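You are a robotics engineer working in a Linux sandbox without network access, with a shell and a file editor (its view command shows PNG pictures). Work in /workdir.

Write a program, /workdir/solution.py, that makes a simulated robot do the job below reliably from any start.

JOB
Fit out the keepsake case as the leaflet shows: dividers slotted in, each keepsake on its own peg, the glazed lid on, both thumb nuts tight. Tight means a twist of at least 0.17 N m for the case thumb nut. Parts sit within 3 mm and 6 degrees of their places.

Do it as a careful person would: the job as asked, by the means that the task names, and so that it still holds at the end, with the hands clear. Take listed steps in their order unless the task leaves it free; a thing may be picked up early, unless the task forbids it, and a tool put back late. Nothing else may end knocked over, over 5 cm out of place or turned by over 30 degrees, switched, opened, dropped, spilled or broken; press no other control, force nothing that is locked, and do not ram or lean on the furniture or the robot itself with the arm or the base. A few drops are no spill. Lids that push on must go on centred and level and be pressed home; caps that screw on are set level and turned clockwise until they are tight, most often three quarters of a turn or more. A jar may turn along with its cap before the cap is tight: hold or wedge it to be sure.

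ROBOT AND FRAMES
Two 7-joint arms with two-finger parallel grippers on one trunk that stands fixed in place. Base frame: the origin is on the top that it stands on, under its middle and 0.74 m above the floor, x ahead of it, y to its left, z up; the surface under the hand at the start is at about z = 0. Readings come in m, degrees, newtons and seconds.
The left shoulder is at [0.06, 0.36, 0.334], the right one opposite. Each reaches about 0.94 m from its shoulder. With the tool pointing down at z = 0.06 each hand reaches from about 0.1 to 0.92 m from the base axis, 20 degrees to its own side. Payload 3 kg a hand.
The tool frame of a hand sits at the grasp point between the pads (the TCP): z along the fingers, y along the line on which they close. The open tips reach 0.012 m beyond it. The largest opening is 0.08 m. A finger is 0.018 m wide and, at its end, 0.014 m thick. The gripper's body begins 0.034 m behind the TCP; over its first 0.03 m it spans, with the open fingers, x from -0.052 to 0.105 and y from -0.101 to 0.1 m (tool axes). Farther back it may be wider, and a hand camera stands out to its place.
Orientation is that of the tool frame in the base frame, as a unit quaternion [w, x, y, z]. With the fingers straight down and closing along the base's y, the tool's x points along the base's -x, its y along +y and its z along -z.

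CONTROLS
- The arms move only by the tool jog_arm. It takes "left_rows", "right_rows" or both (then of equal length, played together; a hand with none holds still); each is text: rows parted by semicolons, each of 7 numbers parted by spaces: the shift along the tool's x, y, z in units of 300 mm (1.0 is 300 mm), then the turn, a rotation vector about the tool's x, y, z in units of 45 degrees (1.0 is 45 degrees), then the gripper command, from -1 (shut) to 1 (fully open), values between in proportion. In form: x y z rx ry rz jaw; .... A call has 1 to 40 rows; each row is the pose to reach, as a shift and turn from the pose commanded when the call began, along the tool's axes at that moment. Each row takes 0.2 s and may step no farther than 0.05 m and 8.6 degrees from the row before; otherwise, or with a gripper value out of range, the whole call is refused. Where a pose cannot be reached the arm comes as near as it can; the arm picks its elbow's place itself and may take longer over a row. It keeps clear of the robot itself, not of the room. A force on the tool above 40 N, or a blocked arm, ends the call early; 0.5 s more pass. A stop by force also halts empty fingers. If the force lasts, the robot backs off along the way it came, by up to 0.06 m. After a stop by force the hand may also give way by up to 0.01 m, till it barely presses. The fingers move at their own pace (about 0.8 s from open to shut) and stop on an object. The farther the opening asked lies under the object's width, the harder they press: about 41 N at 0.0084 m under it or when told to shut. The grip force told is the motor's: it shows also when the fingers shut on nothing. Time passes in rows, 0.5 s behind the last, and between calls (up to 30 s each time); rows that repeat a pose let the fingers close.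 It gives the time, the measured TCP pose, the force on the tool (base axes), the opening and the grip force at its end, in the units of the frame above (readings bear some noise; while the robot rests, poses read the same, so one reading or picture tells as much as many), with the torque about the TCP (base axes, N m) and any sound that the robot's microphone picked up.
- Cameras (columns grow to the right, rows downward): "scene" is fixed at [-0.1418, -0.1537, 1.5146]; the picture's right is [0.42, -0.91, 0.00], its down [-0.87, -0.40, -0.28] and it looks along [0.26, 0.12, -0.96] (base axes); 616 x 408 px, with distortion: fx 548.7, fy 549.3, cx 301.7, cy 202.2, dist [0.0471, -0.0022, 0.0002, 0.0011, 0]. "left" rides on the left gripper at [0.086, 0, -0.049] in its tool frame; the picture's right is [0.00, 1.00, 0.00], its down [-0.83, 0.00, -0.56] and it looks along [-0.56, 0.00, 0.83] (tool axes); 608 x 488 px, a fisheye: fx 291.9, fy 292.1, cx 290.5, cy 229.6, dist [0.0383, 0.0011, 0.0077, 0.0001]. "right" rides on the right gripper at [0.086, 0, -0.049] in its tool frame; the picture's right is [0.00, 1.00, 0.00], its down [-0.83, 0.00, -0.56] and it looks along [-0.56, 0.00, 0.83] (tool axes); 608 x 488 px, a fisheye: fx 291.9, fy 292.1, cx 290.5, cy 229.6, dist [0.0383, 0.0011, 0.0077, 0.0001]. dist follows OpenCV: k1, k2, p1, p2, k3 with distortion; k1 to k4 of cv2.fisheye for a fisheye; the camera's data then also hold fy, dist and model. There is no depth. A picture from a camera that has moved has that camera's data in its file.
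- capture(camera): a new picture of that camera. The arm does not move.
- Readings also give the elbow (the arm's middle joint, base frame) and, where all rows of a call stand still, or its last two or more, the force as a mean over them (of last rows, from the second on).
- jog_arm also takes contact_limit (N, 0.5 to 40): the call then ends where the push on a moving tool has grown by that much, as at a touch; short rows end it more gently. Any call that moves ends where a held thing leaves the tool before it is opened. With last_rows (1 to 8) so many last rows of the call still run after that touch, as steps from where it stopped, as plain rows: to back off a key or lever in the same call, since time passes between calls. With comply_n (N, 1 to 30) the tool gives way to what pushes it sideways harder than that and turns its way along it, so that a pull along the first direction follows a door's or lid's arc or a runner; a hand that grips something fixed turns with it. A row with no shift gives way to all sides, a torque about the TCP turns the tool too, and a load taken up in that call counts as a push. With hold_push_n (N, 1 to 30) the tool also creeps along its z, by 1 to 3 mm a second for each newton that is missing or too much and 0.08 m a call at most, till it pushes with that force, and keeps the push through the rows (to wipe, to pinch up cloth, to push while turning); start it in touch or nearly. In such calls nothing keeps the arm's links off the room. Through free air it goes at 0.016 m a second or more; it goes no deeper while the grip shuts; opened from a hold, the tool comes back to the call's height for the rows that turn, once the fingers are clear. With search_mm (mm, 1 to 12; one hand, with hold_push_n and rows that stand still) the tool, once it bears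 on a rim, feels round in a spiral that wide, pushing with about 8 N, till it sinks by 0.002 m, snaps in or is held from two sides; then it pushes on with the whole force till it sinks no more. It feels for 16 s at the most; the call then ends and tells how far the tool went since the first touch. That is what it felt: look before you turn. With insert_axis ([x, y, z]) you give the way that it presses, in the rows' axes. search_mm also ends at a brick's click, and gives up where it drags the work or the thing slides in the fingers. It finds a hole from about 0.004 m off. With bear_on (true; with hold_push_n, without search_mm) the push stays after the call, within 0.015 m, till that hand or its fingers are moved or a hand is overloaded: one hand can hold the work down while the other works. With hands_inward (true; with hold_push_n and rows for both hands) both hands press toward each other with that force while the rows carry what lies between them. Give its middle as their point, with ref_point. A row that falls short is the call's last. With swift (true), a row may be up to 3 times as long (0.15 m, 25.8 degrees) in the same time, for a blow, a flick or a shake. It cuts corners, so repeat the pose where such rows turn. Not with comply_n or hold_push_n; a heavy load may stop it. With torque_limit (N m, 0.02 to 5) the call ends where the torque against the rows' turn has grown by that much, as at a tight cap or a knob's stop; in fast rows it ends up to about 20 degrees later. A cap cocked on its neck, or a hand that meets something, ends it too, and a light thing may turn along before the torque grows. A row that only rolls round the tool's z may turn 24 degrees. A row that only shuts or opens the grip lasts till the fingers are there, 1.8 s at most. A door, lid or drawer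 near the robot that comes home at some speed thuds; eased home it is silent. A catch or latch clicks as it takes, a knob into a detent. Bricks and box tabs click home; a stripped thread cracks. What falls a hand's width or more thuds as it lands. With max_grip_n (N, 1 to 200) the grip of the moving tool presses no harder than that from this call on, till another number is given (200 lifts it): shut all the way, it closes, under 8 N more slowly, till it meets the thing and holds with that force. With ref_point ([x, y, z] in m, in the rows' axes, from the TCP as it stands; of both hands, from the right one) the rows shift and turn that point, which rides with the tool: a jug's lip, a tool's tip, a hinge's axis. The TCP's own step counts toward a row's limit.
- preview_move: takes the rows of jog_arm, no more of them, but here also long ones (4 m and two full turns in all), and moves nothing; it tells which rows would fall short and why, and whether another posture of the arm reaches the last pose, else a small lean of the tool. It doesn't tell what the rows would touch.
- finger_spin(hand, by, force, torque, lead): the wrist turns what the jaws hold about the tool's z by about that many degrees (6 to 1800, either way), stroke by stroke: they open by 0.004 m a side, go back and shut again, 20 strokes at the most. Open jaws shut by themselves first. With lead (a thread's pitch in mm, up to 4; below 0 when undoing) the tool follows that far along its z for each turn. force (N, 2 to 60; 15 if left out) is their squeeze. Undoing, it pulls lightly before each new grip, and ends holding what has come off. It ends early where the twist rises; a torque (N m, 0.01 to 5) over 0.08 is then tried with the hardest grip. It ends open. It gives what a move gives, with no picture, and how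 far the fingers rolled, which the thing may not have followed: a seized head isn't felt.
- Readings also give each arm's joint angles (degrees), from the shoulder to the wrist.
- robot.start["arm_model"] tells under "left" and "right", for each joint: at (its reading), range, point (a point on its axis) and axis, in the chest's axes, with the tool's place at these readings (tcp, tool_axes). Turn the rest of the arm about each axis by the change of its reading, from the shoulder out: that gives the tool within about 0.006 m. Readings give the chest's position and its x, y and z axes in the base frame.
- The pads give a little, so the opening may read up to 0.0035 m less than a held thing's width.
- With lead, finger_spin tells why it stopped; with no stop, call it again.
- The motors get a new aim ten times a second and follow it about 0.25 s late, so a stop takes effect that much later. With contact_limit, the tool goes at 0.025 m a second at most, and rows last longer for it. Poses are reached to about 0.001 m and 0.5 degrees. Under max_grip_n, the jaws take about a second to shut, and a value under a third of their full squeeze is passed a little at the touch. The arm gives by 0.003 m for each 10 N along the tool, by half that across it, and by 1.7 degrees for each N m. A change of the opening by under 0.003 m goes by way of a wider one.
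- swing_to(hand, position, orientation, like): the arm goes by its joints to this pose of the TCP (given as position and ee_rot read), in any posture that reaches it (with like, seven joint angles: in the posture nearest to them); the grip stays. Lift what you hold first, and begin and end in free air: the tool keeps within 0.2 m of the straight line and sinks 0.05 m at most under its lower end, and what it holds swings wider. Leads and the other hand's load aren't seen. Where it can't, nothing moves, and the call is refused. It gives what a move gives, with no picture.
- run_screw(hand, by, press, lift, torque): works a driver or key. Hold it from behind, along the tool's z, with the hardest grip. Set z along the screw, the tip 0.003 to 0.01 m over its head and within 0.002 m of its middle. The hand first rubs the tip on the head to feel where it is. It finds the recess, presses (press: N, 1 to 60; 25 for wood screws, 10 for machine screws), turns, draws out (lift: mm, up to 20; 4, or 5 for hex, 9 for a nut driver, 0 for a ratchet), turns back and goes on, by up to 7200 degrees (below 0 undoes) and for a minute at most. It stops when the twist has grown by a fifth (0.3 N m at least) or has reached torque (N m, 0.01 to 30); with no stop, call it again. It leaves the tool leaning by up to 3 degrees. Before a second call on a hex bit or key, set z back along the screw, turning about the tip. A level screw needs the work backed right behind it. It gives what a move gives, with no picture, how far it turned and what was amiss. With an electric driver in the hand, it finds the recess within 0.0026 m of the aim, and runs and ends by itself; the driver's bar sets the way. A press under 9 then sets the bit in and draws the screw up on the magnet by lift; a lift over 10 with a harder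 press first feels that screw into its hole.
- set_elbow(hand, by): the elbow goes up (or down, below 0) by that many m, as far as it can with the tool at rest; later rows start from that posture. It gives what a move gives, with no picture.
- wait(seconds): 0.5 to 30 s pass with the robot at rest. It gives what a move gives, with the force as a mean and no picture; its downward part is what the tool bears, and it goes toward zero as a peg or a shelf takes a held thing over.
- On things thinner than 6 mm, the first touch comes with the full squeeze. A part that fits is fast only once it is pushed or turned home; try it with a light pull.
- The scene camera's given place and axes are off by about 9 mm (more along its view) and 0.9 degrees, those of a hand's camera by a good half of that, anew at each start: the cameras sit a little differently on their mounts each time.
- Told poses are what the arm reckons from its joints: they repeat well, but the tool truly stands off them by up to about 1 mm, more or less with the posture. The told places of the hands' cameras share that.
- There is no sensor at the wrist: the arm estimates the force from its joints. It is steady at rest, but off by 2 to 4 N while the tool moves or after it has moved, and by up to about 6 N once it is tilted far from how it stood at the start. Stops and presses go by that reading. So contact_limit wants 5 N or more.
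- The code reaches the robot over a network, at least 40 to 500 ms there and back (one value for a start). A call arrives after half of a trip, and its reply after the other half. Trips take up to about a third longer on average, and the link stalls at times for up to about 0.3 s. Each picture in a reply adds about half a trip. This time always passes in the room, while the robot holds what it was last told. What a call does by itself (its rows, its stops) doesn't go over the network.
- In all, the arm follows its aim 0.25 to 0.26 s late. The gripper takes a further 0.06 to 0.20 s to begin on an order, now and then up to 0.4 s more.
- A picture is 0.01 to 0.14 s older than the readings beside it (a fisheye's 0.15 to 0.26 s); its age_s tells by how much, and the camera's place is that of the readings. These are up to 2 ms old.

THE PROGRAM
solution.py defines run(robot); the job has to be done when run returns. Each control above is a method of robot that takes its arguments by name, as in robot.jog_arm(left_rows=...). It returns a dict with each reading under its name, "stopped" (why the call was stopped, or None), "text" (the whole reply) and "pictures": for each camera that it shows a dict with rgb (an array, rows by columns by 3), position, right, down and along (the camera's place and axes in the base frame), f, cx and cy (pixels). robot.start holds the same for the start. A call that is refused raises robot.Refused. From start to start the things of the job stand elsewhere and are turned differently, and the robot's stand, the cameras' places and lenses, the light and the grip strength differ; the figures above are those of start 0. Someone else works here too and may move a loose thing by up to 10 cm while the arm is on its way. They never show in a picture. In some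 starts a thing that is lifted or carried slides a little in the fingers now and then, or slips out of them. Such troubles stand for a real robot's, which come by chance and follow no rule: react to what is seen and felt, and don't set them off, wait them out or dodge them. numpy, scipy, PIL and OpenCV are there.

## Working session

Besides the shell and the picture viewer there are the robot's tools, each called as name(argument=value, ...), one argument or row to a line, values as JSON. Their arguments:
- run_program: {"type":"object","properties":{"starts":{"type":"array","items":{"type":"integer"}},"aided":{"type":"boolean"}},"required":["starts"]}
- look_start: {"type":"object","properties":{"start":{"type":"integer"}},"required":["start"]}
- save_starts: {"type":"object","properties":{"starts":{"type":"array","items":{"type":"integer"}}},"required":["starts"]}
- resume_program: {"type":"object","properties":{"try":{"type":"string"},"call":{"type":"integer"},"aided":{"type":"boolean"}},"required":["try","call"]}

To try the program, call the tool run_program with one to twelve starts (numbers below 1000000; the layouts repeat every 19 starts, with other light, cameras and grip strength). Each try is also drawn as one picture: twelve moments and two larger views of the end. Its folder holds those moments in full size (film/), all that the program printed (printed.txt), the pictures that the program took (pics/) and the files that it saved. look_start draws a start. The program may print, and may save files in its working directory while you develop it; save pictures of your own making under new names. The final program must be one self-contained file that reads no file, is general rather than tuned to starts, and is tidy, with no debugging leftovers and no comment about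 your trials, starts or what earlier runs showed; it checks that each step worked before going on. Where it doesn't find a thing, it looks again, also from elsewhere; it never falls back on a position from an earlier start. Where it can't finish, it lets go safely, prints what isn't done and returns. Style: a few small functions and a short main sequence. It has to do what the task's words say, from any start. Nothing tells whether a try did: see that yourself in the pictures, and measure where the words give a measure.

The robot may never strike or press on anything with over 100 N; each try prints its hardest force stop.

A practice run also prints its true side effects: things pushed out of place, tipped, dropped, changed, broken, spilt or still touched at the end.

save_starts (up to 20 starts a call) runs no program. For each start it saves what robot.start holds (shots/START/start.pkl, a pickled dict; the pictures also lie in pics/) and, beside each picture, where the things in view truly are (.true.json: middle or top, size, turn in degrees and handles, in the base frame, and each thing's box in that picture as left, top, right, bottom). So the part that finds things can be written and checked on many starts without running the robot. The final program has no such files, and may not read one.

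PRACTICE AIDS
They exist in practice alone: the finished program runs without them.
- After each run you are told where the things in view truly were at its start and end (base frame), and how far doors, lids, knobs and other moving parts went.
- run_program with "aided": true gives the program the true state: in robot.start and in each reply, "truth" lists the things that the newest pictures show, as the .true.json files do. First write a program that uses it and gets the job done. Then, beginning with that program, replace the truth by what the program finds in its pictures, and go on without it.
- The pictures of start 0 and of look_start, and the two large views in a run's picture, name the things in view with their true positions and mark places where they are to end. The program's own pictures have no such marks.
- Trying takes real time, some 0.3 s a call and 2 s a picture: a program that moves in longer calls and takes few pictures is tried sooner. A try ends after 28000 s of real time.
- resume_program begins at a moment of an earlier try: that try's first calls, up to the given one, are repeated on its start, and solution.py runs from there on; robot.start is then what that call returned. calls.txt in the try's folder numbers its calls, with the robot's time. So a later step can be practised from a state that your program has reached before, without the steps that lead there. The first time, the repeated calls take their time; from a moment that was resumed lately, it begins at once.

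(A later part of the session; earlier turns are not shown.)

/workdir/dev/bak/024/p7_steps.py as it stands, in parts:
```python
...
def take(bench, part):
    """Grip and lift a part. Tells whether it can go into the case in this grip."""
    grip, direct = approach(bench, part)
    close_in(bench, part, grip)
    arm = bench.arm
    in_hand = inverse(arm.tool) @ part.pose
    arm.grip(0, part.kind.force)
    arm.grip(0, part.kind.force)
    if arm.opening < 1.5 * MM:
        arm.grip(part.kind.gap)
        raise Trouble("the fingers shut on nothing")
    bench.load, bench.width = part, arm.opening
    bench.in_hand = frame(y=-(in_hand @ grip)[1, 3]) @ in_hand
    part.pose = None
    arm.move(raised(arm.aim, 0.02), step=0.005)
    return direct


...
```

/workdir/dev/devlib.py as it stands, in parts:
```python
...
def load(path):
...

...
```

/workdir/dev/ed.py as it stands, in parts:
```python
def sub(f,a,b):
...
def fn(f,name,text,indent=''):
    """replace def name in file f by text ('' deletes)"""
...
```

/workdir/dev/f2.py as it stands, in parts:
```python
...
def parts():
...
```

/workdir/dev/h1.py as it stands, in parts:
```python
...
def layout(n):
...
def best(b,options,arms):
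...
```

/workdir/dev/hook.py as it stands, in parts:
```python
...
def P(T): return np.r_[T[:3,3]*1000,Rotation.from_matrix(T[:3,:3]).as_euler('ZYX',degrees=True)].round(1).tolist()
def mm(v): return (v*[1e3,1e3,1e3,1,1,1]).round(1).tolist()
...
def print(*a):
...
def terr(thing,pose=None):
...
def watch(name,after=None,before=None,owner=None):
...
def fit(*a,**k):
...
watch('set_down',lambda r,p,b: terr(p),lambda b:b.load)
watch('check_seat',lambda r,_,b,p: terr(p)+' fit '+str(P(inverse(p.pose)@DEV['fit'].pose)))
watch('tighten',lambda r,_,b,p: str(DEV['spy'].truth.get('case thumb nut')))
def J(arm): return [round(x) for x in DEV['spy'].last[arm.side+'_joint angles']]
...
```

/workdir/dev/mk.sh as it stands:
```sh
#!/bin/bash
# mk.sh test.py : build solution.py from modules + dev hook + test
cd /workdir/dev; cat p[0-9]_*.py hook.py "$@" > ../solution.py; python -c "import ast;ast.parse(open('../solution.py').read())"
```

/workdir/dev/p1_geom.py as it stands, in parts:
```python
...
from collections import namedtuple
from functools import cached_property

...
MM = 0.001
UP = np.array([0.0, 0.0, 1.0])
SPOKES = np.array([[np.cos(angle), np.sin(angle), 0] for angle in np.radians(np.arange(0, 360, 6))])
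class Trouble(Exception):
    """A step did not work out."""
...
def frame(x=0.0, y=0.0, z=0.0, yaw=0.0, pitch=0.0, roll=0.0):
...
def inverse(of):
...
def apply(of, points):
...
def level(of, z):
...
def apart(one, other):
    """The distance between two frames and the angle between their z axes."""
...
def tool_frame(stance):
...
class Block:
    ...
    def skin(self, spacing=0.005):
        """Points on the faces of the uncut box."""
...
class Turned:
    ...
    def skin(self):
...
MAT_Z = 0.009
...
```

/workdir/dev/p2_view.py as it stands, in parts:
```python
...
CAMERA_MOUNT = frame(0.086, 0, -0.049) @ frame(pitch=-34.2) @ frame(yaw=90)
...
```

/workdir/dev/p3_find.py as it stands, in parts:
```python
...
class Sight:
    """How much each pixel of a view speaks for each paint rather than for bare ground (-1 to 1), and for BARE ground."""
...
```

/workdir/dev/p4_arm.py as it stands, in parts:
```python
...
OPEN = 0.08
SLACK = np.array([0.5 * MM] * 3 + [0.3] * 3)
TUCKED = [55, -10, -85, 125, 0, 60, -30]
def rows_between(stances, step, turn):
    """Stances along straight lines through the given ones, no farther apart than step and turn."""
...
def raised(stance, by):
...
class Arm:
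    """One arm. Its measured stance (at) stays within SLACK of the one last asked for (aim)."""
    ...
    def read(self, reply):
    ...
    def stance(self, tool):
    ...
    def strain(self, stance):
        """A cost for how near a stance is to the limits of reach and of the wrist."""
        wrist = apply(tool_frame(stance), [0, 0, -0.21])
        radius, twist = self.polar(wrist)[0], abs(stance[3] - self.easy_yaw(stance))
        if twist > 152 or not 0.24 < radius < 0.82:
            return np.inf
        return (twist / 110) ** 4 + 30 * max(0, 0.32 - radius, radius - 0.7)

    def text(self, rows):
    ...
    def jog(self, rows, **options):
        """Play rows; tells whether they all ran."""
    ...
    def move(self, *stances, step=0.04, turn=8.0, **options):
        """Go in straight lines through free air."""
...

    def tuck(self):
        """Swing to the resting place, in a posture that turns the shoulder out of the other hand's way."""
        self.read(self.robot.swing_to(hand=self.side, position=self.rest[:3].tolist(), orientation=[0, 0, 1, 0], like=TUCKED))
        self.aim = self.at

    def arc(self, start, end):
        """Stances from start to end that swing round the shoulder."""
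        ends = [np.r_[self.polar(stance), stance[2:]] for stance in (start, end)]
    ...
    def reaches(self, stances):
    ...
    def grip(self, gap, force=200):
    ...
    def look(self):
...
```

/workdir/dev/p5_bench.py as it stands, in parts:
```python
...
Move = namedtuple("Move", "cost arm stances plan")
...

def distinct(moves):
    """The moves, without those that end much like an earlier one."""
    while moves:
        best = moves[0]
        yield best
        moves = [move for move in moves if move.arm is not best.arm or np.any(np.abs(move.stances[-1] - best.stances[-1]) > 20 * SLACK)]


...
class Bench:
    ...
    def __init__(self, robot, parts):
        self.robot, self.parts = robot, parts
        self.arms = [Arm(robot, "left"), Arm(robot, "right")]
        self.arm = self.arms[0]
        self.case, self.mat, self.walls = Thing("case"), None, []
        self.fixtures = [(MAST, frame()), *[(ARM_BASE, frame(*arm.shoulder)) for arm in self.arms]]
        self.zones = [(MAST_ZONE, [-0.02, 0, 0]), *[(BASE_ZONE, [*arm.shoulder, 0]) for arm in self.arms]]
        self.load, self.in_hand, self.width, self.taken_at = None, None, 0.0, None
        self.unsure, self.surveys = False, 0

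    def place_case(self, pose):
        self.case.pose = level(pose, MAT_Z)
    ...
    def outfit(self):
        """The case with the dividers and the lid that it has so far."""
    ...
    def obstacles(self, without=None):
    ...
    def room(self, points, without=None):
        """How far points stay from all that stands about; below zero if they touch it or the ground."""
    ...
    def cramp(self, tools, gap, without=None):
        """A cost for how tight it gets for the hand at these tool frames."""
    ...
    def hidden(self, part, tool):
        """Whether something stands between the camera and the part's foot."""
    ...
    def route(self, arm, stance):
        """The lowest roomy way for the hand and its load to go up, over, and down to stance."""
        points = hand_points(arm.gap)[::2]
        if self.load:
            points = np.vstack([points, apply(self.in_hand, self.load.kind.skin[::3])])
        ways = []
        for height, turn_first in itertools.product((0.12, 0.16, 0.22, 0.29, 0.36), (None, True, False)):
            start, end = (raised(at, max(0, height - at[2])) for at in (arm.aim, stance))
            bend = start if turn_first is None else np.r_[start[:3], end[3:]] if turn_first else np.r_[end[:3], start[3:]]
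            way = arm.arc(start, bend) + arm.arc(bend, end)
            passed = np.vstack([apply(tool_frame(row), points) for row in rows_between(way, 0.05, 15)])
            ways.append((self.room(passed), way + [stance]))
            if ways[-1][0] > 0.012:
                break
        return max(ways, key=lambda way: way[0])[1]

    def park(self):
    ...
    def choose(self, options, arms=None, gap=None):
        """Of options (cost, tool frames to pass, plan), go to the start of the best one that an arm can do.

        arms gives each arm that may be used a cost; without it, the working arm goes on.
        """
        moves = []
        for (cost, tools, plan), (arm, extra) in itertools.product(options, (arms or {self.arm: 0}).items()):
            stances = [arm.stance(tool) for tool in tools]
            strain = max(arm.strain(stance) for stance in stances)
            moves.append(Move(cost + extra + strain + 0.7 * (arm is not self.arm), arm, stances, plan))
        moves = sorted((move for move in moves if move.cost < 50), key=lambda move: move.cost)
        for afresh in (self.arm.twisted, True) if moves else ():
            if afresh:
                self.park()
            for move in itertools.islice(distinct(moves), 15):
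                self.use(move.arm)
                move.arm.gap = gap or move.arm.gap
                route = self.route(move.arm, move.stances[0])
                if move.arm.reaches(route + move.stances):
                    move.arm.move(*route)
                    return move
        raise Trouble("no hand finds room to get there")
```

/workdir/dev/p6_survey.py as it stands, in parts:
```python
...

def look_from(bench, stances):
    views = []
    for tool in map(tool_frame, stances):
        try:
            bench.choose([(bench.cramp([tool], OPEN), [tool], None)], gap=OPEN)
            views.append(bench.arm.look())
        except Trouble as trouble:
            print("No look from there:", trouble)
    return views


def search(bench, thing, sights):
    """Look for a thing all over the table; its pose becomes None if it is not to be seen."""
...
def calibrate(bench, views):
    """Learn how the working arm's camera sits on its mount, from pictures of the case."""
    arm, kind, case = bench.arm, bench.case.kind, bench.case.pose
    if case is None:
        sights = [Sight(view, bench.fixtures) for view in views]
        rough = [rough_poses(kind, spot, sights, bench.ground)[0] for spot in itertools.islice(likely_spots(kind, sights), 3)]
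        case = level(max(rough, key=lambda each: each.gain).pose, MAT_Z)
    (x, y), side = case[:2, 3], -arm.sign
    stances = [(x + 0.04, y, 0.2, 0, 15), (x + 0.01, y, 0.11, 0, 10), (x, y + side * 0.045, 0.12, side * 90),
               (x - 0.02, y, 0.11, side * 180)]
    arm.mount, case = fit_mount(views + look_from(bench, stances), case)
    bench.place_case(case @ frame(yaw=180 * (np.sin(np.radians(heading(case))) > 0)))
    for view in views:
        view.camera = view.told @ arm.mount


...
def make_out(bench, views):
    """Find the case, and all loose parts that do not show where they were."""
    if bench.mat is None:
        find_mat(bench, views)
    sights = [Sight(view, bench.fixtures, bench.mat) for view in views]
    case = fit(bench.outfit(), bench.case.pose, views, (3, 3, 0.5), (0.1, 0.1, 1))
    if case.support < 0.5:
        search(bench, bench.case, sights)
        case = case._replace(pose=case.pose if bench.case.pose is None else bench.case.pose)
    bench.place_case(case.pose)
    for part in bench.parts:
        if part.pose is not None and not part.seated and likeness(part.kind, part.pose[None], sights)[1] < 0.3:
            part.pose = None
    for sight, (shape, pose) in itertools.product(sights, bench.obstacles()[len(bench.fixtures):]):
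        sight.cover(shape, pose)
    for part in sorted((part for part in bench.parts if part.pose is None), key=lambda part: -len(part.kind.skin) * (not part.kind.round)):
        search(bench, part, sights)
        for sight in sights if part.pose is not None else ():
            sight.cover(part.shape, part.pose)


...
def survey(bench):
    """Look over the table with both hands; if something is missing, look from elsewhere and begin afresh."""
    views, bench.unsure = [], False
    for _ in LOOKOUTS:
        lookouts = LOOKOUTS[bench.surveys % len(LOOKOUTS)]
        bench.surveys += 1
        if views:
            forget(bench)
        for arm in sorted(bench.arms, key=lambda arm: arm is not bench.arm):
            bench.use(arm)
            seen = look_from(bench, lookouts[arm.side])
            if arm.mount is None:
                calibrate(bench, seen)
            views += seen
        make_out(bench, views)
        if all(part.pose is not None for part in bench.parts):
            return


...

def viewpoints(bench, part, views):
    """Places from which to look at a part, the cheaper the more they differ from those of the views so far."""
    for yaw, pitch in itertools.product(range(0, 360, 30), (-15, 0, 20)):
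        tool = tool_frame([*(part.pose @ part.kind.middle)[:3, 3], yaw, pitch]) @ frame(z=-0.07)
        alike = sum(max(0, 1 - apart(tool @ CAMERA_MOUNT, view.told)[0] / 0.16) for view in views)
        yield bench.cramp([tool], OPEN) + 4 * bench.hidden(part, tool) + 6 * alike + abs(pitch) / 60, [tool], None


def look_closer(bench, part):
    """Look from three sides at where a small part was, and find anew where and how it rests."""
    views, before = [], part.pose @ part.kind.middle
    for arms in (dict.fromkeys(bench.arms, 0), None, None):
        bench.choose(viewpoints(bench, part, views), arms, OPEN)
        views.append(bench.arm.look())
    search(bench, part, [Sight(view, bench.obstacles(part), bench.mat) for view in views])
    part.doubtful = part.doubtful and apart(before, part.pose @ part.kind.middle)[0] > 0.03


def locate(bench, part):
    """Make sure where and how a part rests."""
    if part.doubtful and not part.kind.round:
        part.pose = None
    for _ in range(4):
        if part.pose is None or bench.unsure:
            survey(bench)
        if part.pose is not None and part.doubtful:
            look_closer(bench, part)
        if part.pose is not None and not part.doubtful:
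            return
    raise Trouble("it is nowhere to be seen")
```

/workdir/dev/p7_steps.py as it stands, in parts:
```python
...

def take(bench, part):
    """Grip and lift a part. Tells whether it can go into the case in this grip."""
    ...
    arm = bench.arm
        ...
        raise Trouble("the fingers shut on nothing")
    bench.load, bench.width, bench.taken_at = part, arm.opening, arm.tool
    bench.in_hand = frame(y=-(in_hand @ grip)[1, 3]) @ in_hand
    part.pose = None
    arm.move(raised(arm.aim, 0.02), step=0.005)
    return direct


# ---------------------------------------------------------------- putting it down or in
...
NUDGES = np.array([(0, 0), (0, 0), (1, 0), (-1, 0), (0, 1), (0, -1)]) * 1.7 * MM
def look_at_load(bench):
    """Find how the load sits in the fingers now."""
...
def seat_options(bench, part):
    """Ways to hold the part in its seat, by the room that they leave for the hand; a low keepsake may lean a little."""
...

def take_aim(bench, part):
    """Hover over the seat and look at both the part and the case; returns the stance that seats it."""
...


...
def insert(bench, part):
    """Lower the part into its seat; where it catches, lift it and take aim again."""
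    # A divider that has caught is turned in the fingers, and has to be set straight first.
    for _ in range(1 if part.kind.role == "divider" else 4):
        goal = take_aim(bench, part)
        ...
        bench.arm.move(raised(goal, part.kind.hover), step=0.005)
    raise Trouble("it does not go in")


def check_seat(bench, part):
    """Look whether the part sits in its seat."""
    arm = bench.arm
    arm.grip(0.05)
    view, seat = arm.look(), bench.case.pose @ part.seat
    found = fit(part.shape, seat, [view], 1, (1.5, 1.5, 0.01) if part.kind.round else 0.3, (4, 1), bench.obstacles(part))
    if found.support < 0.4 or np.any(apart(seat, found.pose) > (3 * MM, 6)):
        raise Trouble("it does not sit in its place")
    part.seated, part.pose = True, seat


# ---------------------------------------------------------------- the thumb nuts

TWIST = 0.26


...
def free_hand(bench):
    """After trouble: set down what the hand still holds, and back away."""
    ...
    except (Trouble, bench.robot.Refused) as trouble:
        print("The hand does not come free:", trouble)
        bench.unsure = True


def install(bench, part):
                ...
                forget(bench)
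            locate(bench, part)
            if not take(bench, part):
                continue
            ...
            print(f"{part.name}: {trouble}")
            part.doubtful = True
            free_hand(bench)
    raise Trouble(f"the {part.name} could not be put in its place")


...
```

View /tmp/a.png

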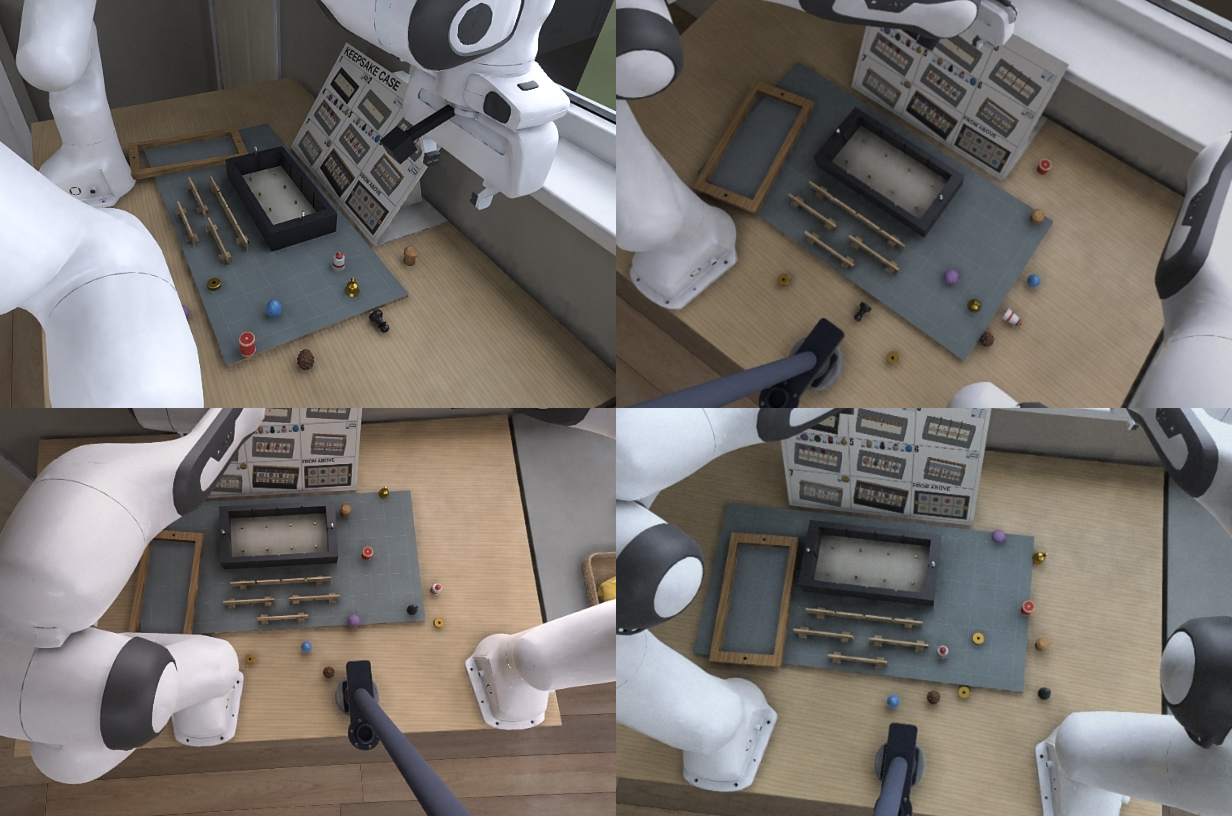

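```bash
cd /workdir/dev; python - <<'EOF'
from ed import *
f='p4_arm.py'
fn(f,'tuck','''
    def tuck(self):
        """Swing to the resting place, if can be in a posture that turns the shoulder out of the other hand's way."""
        with suppress(self.robot.Refused):
            self.read(self.robot.swing_to(hand=self.side, position=self.rest[:3].tolist(), orientation=[0, 0, 1, 0], like=TUCKED))
        self.aim = self.at
''','    ')
sub('p1_geom.py','from functools import','from contextlib import suppress\nfrom functools import')
f='p5_bench.py'
sub(f,'''        self.unsure, self.surveys = False, 0
''','''        self.unsure, self.surveys = False, 0
        self.chosen, self.failed = [], []
''')
sub(f,'''            passed = np.vstack([apply(tool_frame(row), points) for row in rows_between(way, 0.05, 15)])
            ways.append((self.room(passed), way + [stance]))
            if ways[-1][0] > 0.012:
                break
        return max(ways, key=lambda way: way[0])[1]
''','''            lack = sum(max(0, 0.012 - self.room(apply(tool_frame(row), points))) for row in rows_between(way, 0.05, 15))
            ways.append((lack, way + [stance]))
            if not lack:
                break
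        return min(ways, key=lambda way: way[0])[1]
''')
sub(f,'''            moves.append(Move(cost + extra + strain + 0.7 * (arm is not self.arm), arm, stances, plan))
''','''            extra += sum(5 * alike(stances[-1], move.stances[-1]) for move in self.failed if move.arm is arm)
            moves.append(Move(cost + extra + strain + 0.7 * (arm is not self.arm), arm, stances, plan))
''')
sub(f,'''        for afresh in (self.arm.twisted, True) if moves else ():''','''        for afresh in (self.arm.twisted and not self.load, True) if moves else ():''')
sub(f,'''                    move.arm.move(*route)
''','''                    self.chosen = [move]
                    move.arm.move(*route)
''')
sub(f,'''        arms gives each arm that may be used a cost; without it, the working arm goes on.
''','''        arms gives each arm that may be used a cost; without it, the working arm goes on.
        Moves that are like one which has failed come later.
''')
sub(f,'''def distinct(moves):''','''def alike(stance, other):
    """1 for equal stances, falling toward 0 as they differ."""
    return np.exp(-np.sum(((stance - other) / [0.03, 0.03, 0.03, 30, 15, 15]) ** 2))


def distinct(moves):''')
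sub(f,'''np.any(np.abs(move.stances[-1] - best.stances[-1]) > 20 * SLACK)]''','''alike(move.stances[-1], best.stances[-1]) < 0.82]''')
f='p6_survey.py'
sub(f,'''    case = fit(bench.outfit(), bench.case.pose, views, (3, 3, 0.5), (0.1, 0.1, 1))
    if case.support < 0.5:
        search(bench, bench.case, sights)
        case = case._replace(pose=case.pose if bench.case.pose is None else bench.case.pose)
    bench.place_case(case.pose)
''','''    before = bench.case.pose
    search(bench, bench.case, sights)
    cases = [fit(bench.outfit(), level(pose, MAT_Z), views, (3, 3, 0.5), (0.1, 0.1, 1)) for pose in (before, bench.case.pose) if pose is not None]
    bench.place_case(max(cases, key=lambda case: case.support).pose)
''')
fn(f,'viewpoints','''
def viewpoints(bench, part, views):
    """Places from which to look at a part, the cheaper the more they differ from those of the views so far."""
    for yaw, (pitch, back) in itertools.product(range(0, 360, 30), ((0, 0.07), (-15, 0.07), (20, 0.07), (-32, 0.1), (-20, 0.16))):
        tool = tool_frame([*(part.pose @ part.kind.middle)[:3, 3], yaw, pitch]) @ frame(z=-back)
        seen = sum(max(0, 1 - apart(tool @ CAMERA_MOUNT, view.told)[0] / 0.16) for view in views)
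        yield bench.cramp([tool], OPEN) + 4 * bench.hidden(part, tool) + 6 * seen + abs(pitch) / 60 + 20 * back, [tool], None
''')
fn(f,'look_from','''
def look_from(bench, options, arms=None):
    """A list with the view from the best of the options, or an empty one."""
    try:
        bench.choose(options, arms, OPEN)
        return [bench.arm.look()]
    except Trouble as trouble:
        print("No look from there:", trouble)
        return []


def tour(bench, stances):
    return [view for tool in map(tool_frame, stances) for view in look_from(bench, [(bench.cramp([tool], OPEN), [tool], None)])]
''')
sub(f,'views + look_from(bench, stances), case','views + tour(bench, stances), case')
sub(f,'seen = look_from(bench, lookouts[arm.side])','seen = tour(bench, lookouts[arm.side])')
sub(f,'''        bench.choose(viewpoints(bench, part, views), arms, OPEN)
        views.append(bench.arm.look())
    search(bench, part, [Sight(view, bench.obstacles(part), bench.mat) for view in views])
    part.doubtful = part.doubtful and apart(before, part.pose @ part.kind.middle)[0] > 0.03
''','''        views += look_from(bench, viewpoints(bench, part, views), arms)
    if views:
        search(bench, part, [Sight(view, bench.obstacles(part), bench.mat) for view in views])
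    part.doubtful = part.doubtful and apart(before, part.pose @ part.kind.middle)[0] > 0.03
''')
fn(f,'locate','''
def locate(bench, part):
    """Make sure where and how a part rests; tells whether it was found."""
    if part.doubtful and not part.kind.round:
        part.pose = None
    for _ in range(4):
        if part.pose is None or bench.unsure:
            survey(bench)
        if part.pose is not None and part.doubtful:
            look_closer(bench, part)
        if part.pose is not None and not part.doubtful:
            return True
    return False
''')
f='p7_steps.py'
sub(f,'''def take(bench, part):''','''def draw_aside(bench):
    """Slide the load to where it can rise freely: an arm's base bulges out over what lies at its foot."""
    arm = bench.arm
    points = apply(arm.tool @ bench.in_hand, bench.load.kind.skin[::3]) + 4 * MM * UP
    shifts = np.vstack([length * SPOKES[::3] for length in np.arange(0, 0.075, 0.01)])
    shift = max(shifts, key=lambda shift: min(bench.room(points + shift), 0.02) - 0.1 * np.linalg.norm(shift))
    bench.taken_at = frame(*shift) @ arm.tool
    arm.move(arm.aim + [*shift[:2], 4 * MM, 0, 0, 0], step=0.005)


def take(bench, part):''')
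sub(f,'''    bench.load, bench.width, bench.taken_at = part, arm.opening, arm.tool
''','''    bench.load, bench.width = part, arm.opening
''')
sub(f,'''    part.pose = None
    arm.move(raised(arm.aim, 0.02), step=0.005)
''','''    part.pose = None
    if part.kind.role == "lid":
        draw_aside(bench)
    arm.move(raised(arm.aim, 0.02), step=0.005)
''')
fn(f,'take_aim','''
def follow_case(bench, views, hiding=()):
    """Find the case again, for it slides at a light push; tells whether it is about where it was."""
    hiding = [*hiding, *((part.shape, part.pose) for part in bench.parts if part.seated and part.kind.round)]
    case = fit(bench.outfit(), bench.case.pose, views, (3, 3, 0.3), (0.07, 0.07, 0.8), (14, 4, 1), hiding)
    if case.support > 0.5:
        bench.place_case(case.pose)
    return case.support > 0.5


def take_aim(bench, part):
    """Hover over the seat and look at both the part and the case; returns the stance that seats it."""
    arm = bench.arm
    seat = bench.choose(seat_options(bench, part)).plan
    view = look_at_load(bench)
    if not follow_case(bench, [view], [(part.shape, view.tool @ bench.in_hand)]):
        bench.unsure = True
        raise Trouble("the case is not where it was")
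    nudge = NUDGES[part.misses % len(NUDGES)]
    return arm.stance(bench.case.pose @ seat @ inverse(bench.in_hand) @ frame(*nudge) @ inverse(view.tool) @ arm.tool)
''')
sub(f,'''    # A divider that has caught is turned in the fingers, and has to be set straight first.
    for _ in range(1 if part.kind.role == "divider" else 4):''','''    # A long part that has caught is turned in the fingers, and soon has to be set straight.
    for _ in range({"divider": 1, "lid": 2}.get(part.kind.role, 4)):''')
sub(f,'''    raise Trouble("it does not go in")''','''    bench.unsure = part.misses % 4 == 0
    raise Trouble("it does not go in")''')
fn(f,'check_seat','''
def check_seat(bench, part):
    """Look whether the part sits in its seat; in doubt, look from other sides too."""
    bench.arm.grip(0.05)
    views = [bench.arm.look()]
    part.seated, part.pose = True, bench.case.pose @ part.seat
    for _ in range(3):
        follow_case(bench, views)
        found = fit(part.shape, part.pose, views, 1, (1.5, 1.5, 0.01) if part.kind.round else 0.3, (4, 1), bench.obstacles(part))
        if found.support > 0.45 and np.all(apart(part.pose, found.pose) < (3 * MM, 6)):
            return
        views += look_from(bench, viewpoints(bench, part, views))
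    part.seated, part.pose = False, None
    raise Trouble("it does not sit in its place")
''')
sub(f,'''            locate(bench, part)
            if not take''','''            if not locate(bench, part):
                break
            if not take''')
sub(f,'''            part.doubtful = True
            free_hand(bench)''','''            part.doubtful = True
            bench.failed += bench.chosen
            free_hand(bench)''')
sub(f,'''        print("The hand does not come free:", trouble)
''','''        print("The hand does not come free:", trouble)
        bench.failed += bench.chosen
''')
EOF
grep -n "def free_hand" -A16 p7_steps.py; export OMP_NUM_THREADS=1; python h1.py 2 13 6
```

```text
296:def free_hand(bench):
297-    """After trouble: set down what the hand still holds, and back away."""
298-    arm = bench.arm
299-    arm.read(bench.robot.wait(seconds=0.5))
300-    try:
301-        if bench.load and arm.opening > max(0.6 * bench.width, 0.8 * MM):
302-            arm.move(raised(arm.aim, 0.05), step=0.01)
303-            return set_down(bench)
304-        bench.load = None
305-        arm.move(arm.stance(tool_frame(arm.aim) @ frame(z=-0.04)), step=0.01)
306-    except (Trouble, bench.robot.Refused) as trouble:
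307-        print("The hand does not come free:", trouble)
308-        bench.failed += bench.chosen
309-        bench.unsure = True
310-
311-
312-def install(bench, part):
missing 2 thumb nut
2 chess pawn [ 439. -248.] tilt 99 slant 287 3.0 right [ 439. -280.   18.   90.  -36.    0.] tilt after 0 zone 174.0 4.4s
13 pine cone [59. 61.] tilt 0 slant 358 1.4 right [ 60.  61.  22. 195. -12.   0.] tilt after 0 zone 2.9 5.6s
13 thumb nut [103. 249.] tilt 0 slant 2 4.2 right [104. 245.  16. 105. -36.   0.] tilt after 0 zone 2.7 2.8s
6 short divider [242. 295.] tilt 0 direct 2 5.1 right [242. 261.  35.  90.  -0.   0.]  zone 7.8 0.0s
6 chess pawn [580. -30.] tilt 0 slant 281 1.7 right [580. -32.  33.  90. -30.   0.] tilt after 0 zone 387.5 14.5s
6 painted egg [ 74. -38.] tilt 0 slant 360 1.7 left [  76.  -38.   20. -180.  -33.    0.] tilt after 0 zone 15.9 5.7s
6 thumb nut [111. 243.] tilt 0 slant 26 2.6 right [111. 242.  16. 105. -33.   0.] tilt after 0 zone 4.2 3.0s
```

```bash
cd /workdir/dev; cat > x8.py <<'EOF'


def main(robot):
    robot.start.setdefault('arm_model',{s:{'point':[[.06,.36*k,.3]]} for s,k in (('left',1),('right',-1))})
    arm=Arm(robot,'left'); arm.gap=arm.opening; arm.aim=arm.at
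    S=np.array([MM]*3+[1]*3); goal=np.array([60.2,61.2,21.6,-165,-12,0])*S
    builtins.print(mm(arm.at),J(arm),robot.start['left_elbow'])
    for step in (0.04,0.02,0.005):
        r=robot.preview_move(**arm.text(rows_between([arm.aim,goal],step,8))); builtins.print(step,r['text'][:400])
    for row in rows_between([arm.aim,goal],0.012,8):
        ok=arm.jog([row]); builtins.print(mm(arm.at-row),J(arm),robot.last['left_elbow'],[l for l in robot.last['text'].split('\n') if 'reach' in l])
        if not ok: break
    robot.capture(camera='scene')
    r=robot.preview_move(**arm.text(rows_between([arm.aim,goal],0.02,8))); builtins.print(r['text'][:400])
EOF
./mk.sh x8.py
```

```text
(no output)
```

resume_program(
  try="025_start32",
  call=71,
  aided=true,
)

```text
start 32: the program ran to its end; ended at 127 s after 10 calls; force stops 0; side effects: none; picture: runs/028_start32/film.png
truly, at the start (base frame, m): keepsake case middle [0.407, 0.165, 0.046], turned -90.0 degrees; long divider middle [0.289, 0.165, 0.022], turned -90.0 degrees; short divider middle [0.242, 0.245, 0.022], turned -90.0 degrees; short divider middle [0.242, 0.085, 0.022], turned -90.0 degrees; short divider middle [0.197, 0.165, 0.022], turned -90.0 degrees; urchin shell middle [0.18, -0.008, 0.02], turned 90.0 degrees; pine cone middle [0.059, 0.061, 0.019], turned -43.0 degrees; thread reel middle [0.348, -0.054, 0.025], turned 9.0 degrees; table bell middle [0.515, -0.114, 0.027], turned 95.0 degrees; bottle cork middle [0.466, -0.008, 0.027], turned 96.0 degrees; chess pawn middle [0.2, -0.154, 0.028], turned 45.0 degrees; toy lighthouse middle [0.249, -0.218, 0.019], turned 138.0 degrees; painted egg middle [0.123, 0.111, 0.017], turned 7.0 degrees; glazed case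 lid middle [0.294, 0.449, 0.017], turned 173.0 degrees; case thumb nut middle [0.103, 0.249, 0.005], turned -17.0 degrees; case thumb nut middle [0.165, -0.217, 0.005], turned 144.0 degrees
truly, at the end (base frame, m): keepsake case middle [0.407, 0.165, 0.046], turned -90.0 degrees; long divider middle [0.289, 0.165, 0.022], turned -90.0 degrees; short divider middle [0.242, 0.245, 0.022], turned -90.0 degrees; short divider middle [0.242, 0.085, 0.022], turned -90.0 degrees; pine cone middle [0.059, 0.061, 0.019], turned -43.0 degrees; thread reel middle [0.348, -0.054, 0.025], turned 9.0 degrees; table bell middle [0.515, -0.114, 0.027], turned 95.0 degrees; bottle cork middle [0.466, -0.008, 0.027], turned 96.0 degrees; chess pawn middle [0.2, -0.154, 0.028], turned 45.0 degrees; toy lighthouse middle [0.249, -0.218, 0.019], turned 138.0 degrees; glazed case lid middle [0.294, 0.449, 0.017], turned 173.0 degrees; case thumb nut middle [0.165, -0.217, 0.005], turned 144.0 degrees; keepsake project board middle [0.347, 0.165, 0.01], turned -90.0 degrees
[82.3, 66.0, 130.7, -165.0, -12.0, 0.0] [131, -31, -68, 174, -40, 26, -62] [0.206, 0.4119, 0.6221]
0.04 left hand would fall short: row 2, 3 (row 2: the arm would meet the robot's body; short by 0.033 m and 0.0 degrees; another posture of the arm reaches the last pose)
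0.02 left hand would fall short: row 3, 4, 5, 6 (row 3: the arm would meet the robot's body; short by 0.017 m and 0.0 degrees; another posture of the arm reaches the last pose)
0.005 left hand would fall short: row 10, 11, 12, 13, 14, 15, 16, 17, 18, 19, 20, 21, 22, 23 (row 10: the arm would meet the robot's body; short by 0.004 m and 0.0 degrees; another posture of the arm reaches the last pose)
[0.7, -0.1, 0.1, 0.1, -0.1, -0.1] [134, -27, -71, 174, -39, 22, -62] [0.1999, 0.3909, 0.6272] []
[0.2, -0.2, 0.2, 0.0, -0.1, -0.0] [139, -24, -75, 174, -37, 18, -63] [0.193, 0.3691, 0.6321] []
[0.7, 0.0, 0.1, 0.0, -0.1, -0.0] [146, -20, -81, 174, -35, 14, -65] [0.186, 0.3469, 0.6349] []
[0.6, -0.7, 0.3, 0.0, -0.1, -0.0] [155, -17, -88, 173, -31, 10, -67] [0.1781, 0.324, 0.6361] []
[2.9, 0.0, 11.2, 0.0, -0.1, 0.0] [155, -17, -88, 173, -31, 10, -67] [0.178, 0.324, 0.6369] ['left hand out of reach, approached as far as the arm can: row 1 (row 1: joint 4 at its end (1 is at the shoulder); short by 0.011 m and 0.0 degrees)']
left hand would fall short: row 1, 2, 3, 4 (row 1: the arm would meet the robot's body; short by 0.017 m and 0.0 degrees; another posture of the arm reaches the last pose)
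```

```bash
cd /workdir/dev; python - <<'EOF'
from ed import *
sub('p4_arm.py','30 * max(0, 0.32 - radius, radius - 0.7)','max(0, 50 * (0.335 - radius), 30 * (radius - 0.7))')
sub('p5_bench.py','''                if move.arm.reaches(route + move.stances):
                    self.chosen = [move]
                    move.arm.move(*route)
                    return move
''','''                if move.arm.reaches(route + move.stances):
                    self.chosen = [move]
                    move.arm.move(*route)
                    if len(move.stances) == 1 or move.arm.reaches(move.stances):
                        return move
''')
s=open('hook.py').read()
s=s.replace("watch('check_seat',lambda r,_,b,p: terr(p)+' fit '+str(P(inverse(p.pose)@DEV['fit'].pose)))","watch('check_seat',lambda r,_,b,p: terr(p)+' fit '+str(P(inverse(p.pose)@DEV['fit'].pose))+' sup %.2f'%DEV['fit'].support)\nwatch('draw_aside',lambda r,pre,b: str(mm(b.arm.at-pre)),lambda b:b.arm.at)")
open('hook.py','w').write(s)
EOF
export OMP_NUM_THREADS=1; cat > k11.py <<'EOF'
from h1 import *
for n in (2,4,13,3,8,15,0):
    b=layout(n); lid=b.parts[12]
    for p in b.parts[:12]: p.seated=True
    b.place_case(b.case.pose); b.load=lid; b.in_hand=inverse(b.arm.tool)@lid.pose; b.arm.move=lambda s,**k: print(n,((s-b.arm.aim)*1e3).round(1))
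    t0=time.time(); draw_aside(b); print(time.time()-t0)
EOF
python k11.py; python mksub.py s1.py 1900 5; ./mk.sh s1.py; mkdir -p bak/029; cp p[0-9]_*.py bak/029; python -m pyflakes ../solution.py 2>&1 | head
```

```text
missing 2 thumb nut
2 [50.  0.  4.  0.  0.  0.]
0.07616400718688965
4 [30.  0.  4.  0.  0.  0.]
0.1342008113861084
13 [30.  0.  4.  0.  0.  0.]
0.16112256050109863
3 [10.  0.  4.  0.  0.  0.]
0.18028807640075684
8 [10.  0.  4.  0.  0.  0.]
0.2728564739227295
15 [0. 0. 4. 0. 0. 0.]
0.3379073143005371
0 [0. 0. 4. 0. 0. 0.]
0.41417551040649414
python3.13: No module named pyflakes
```

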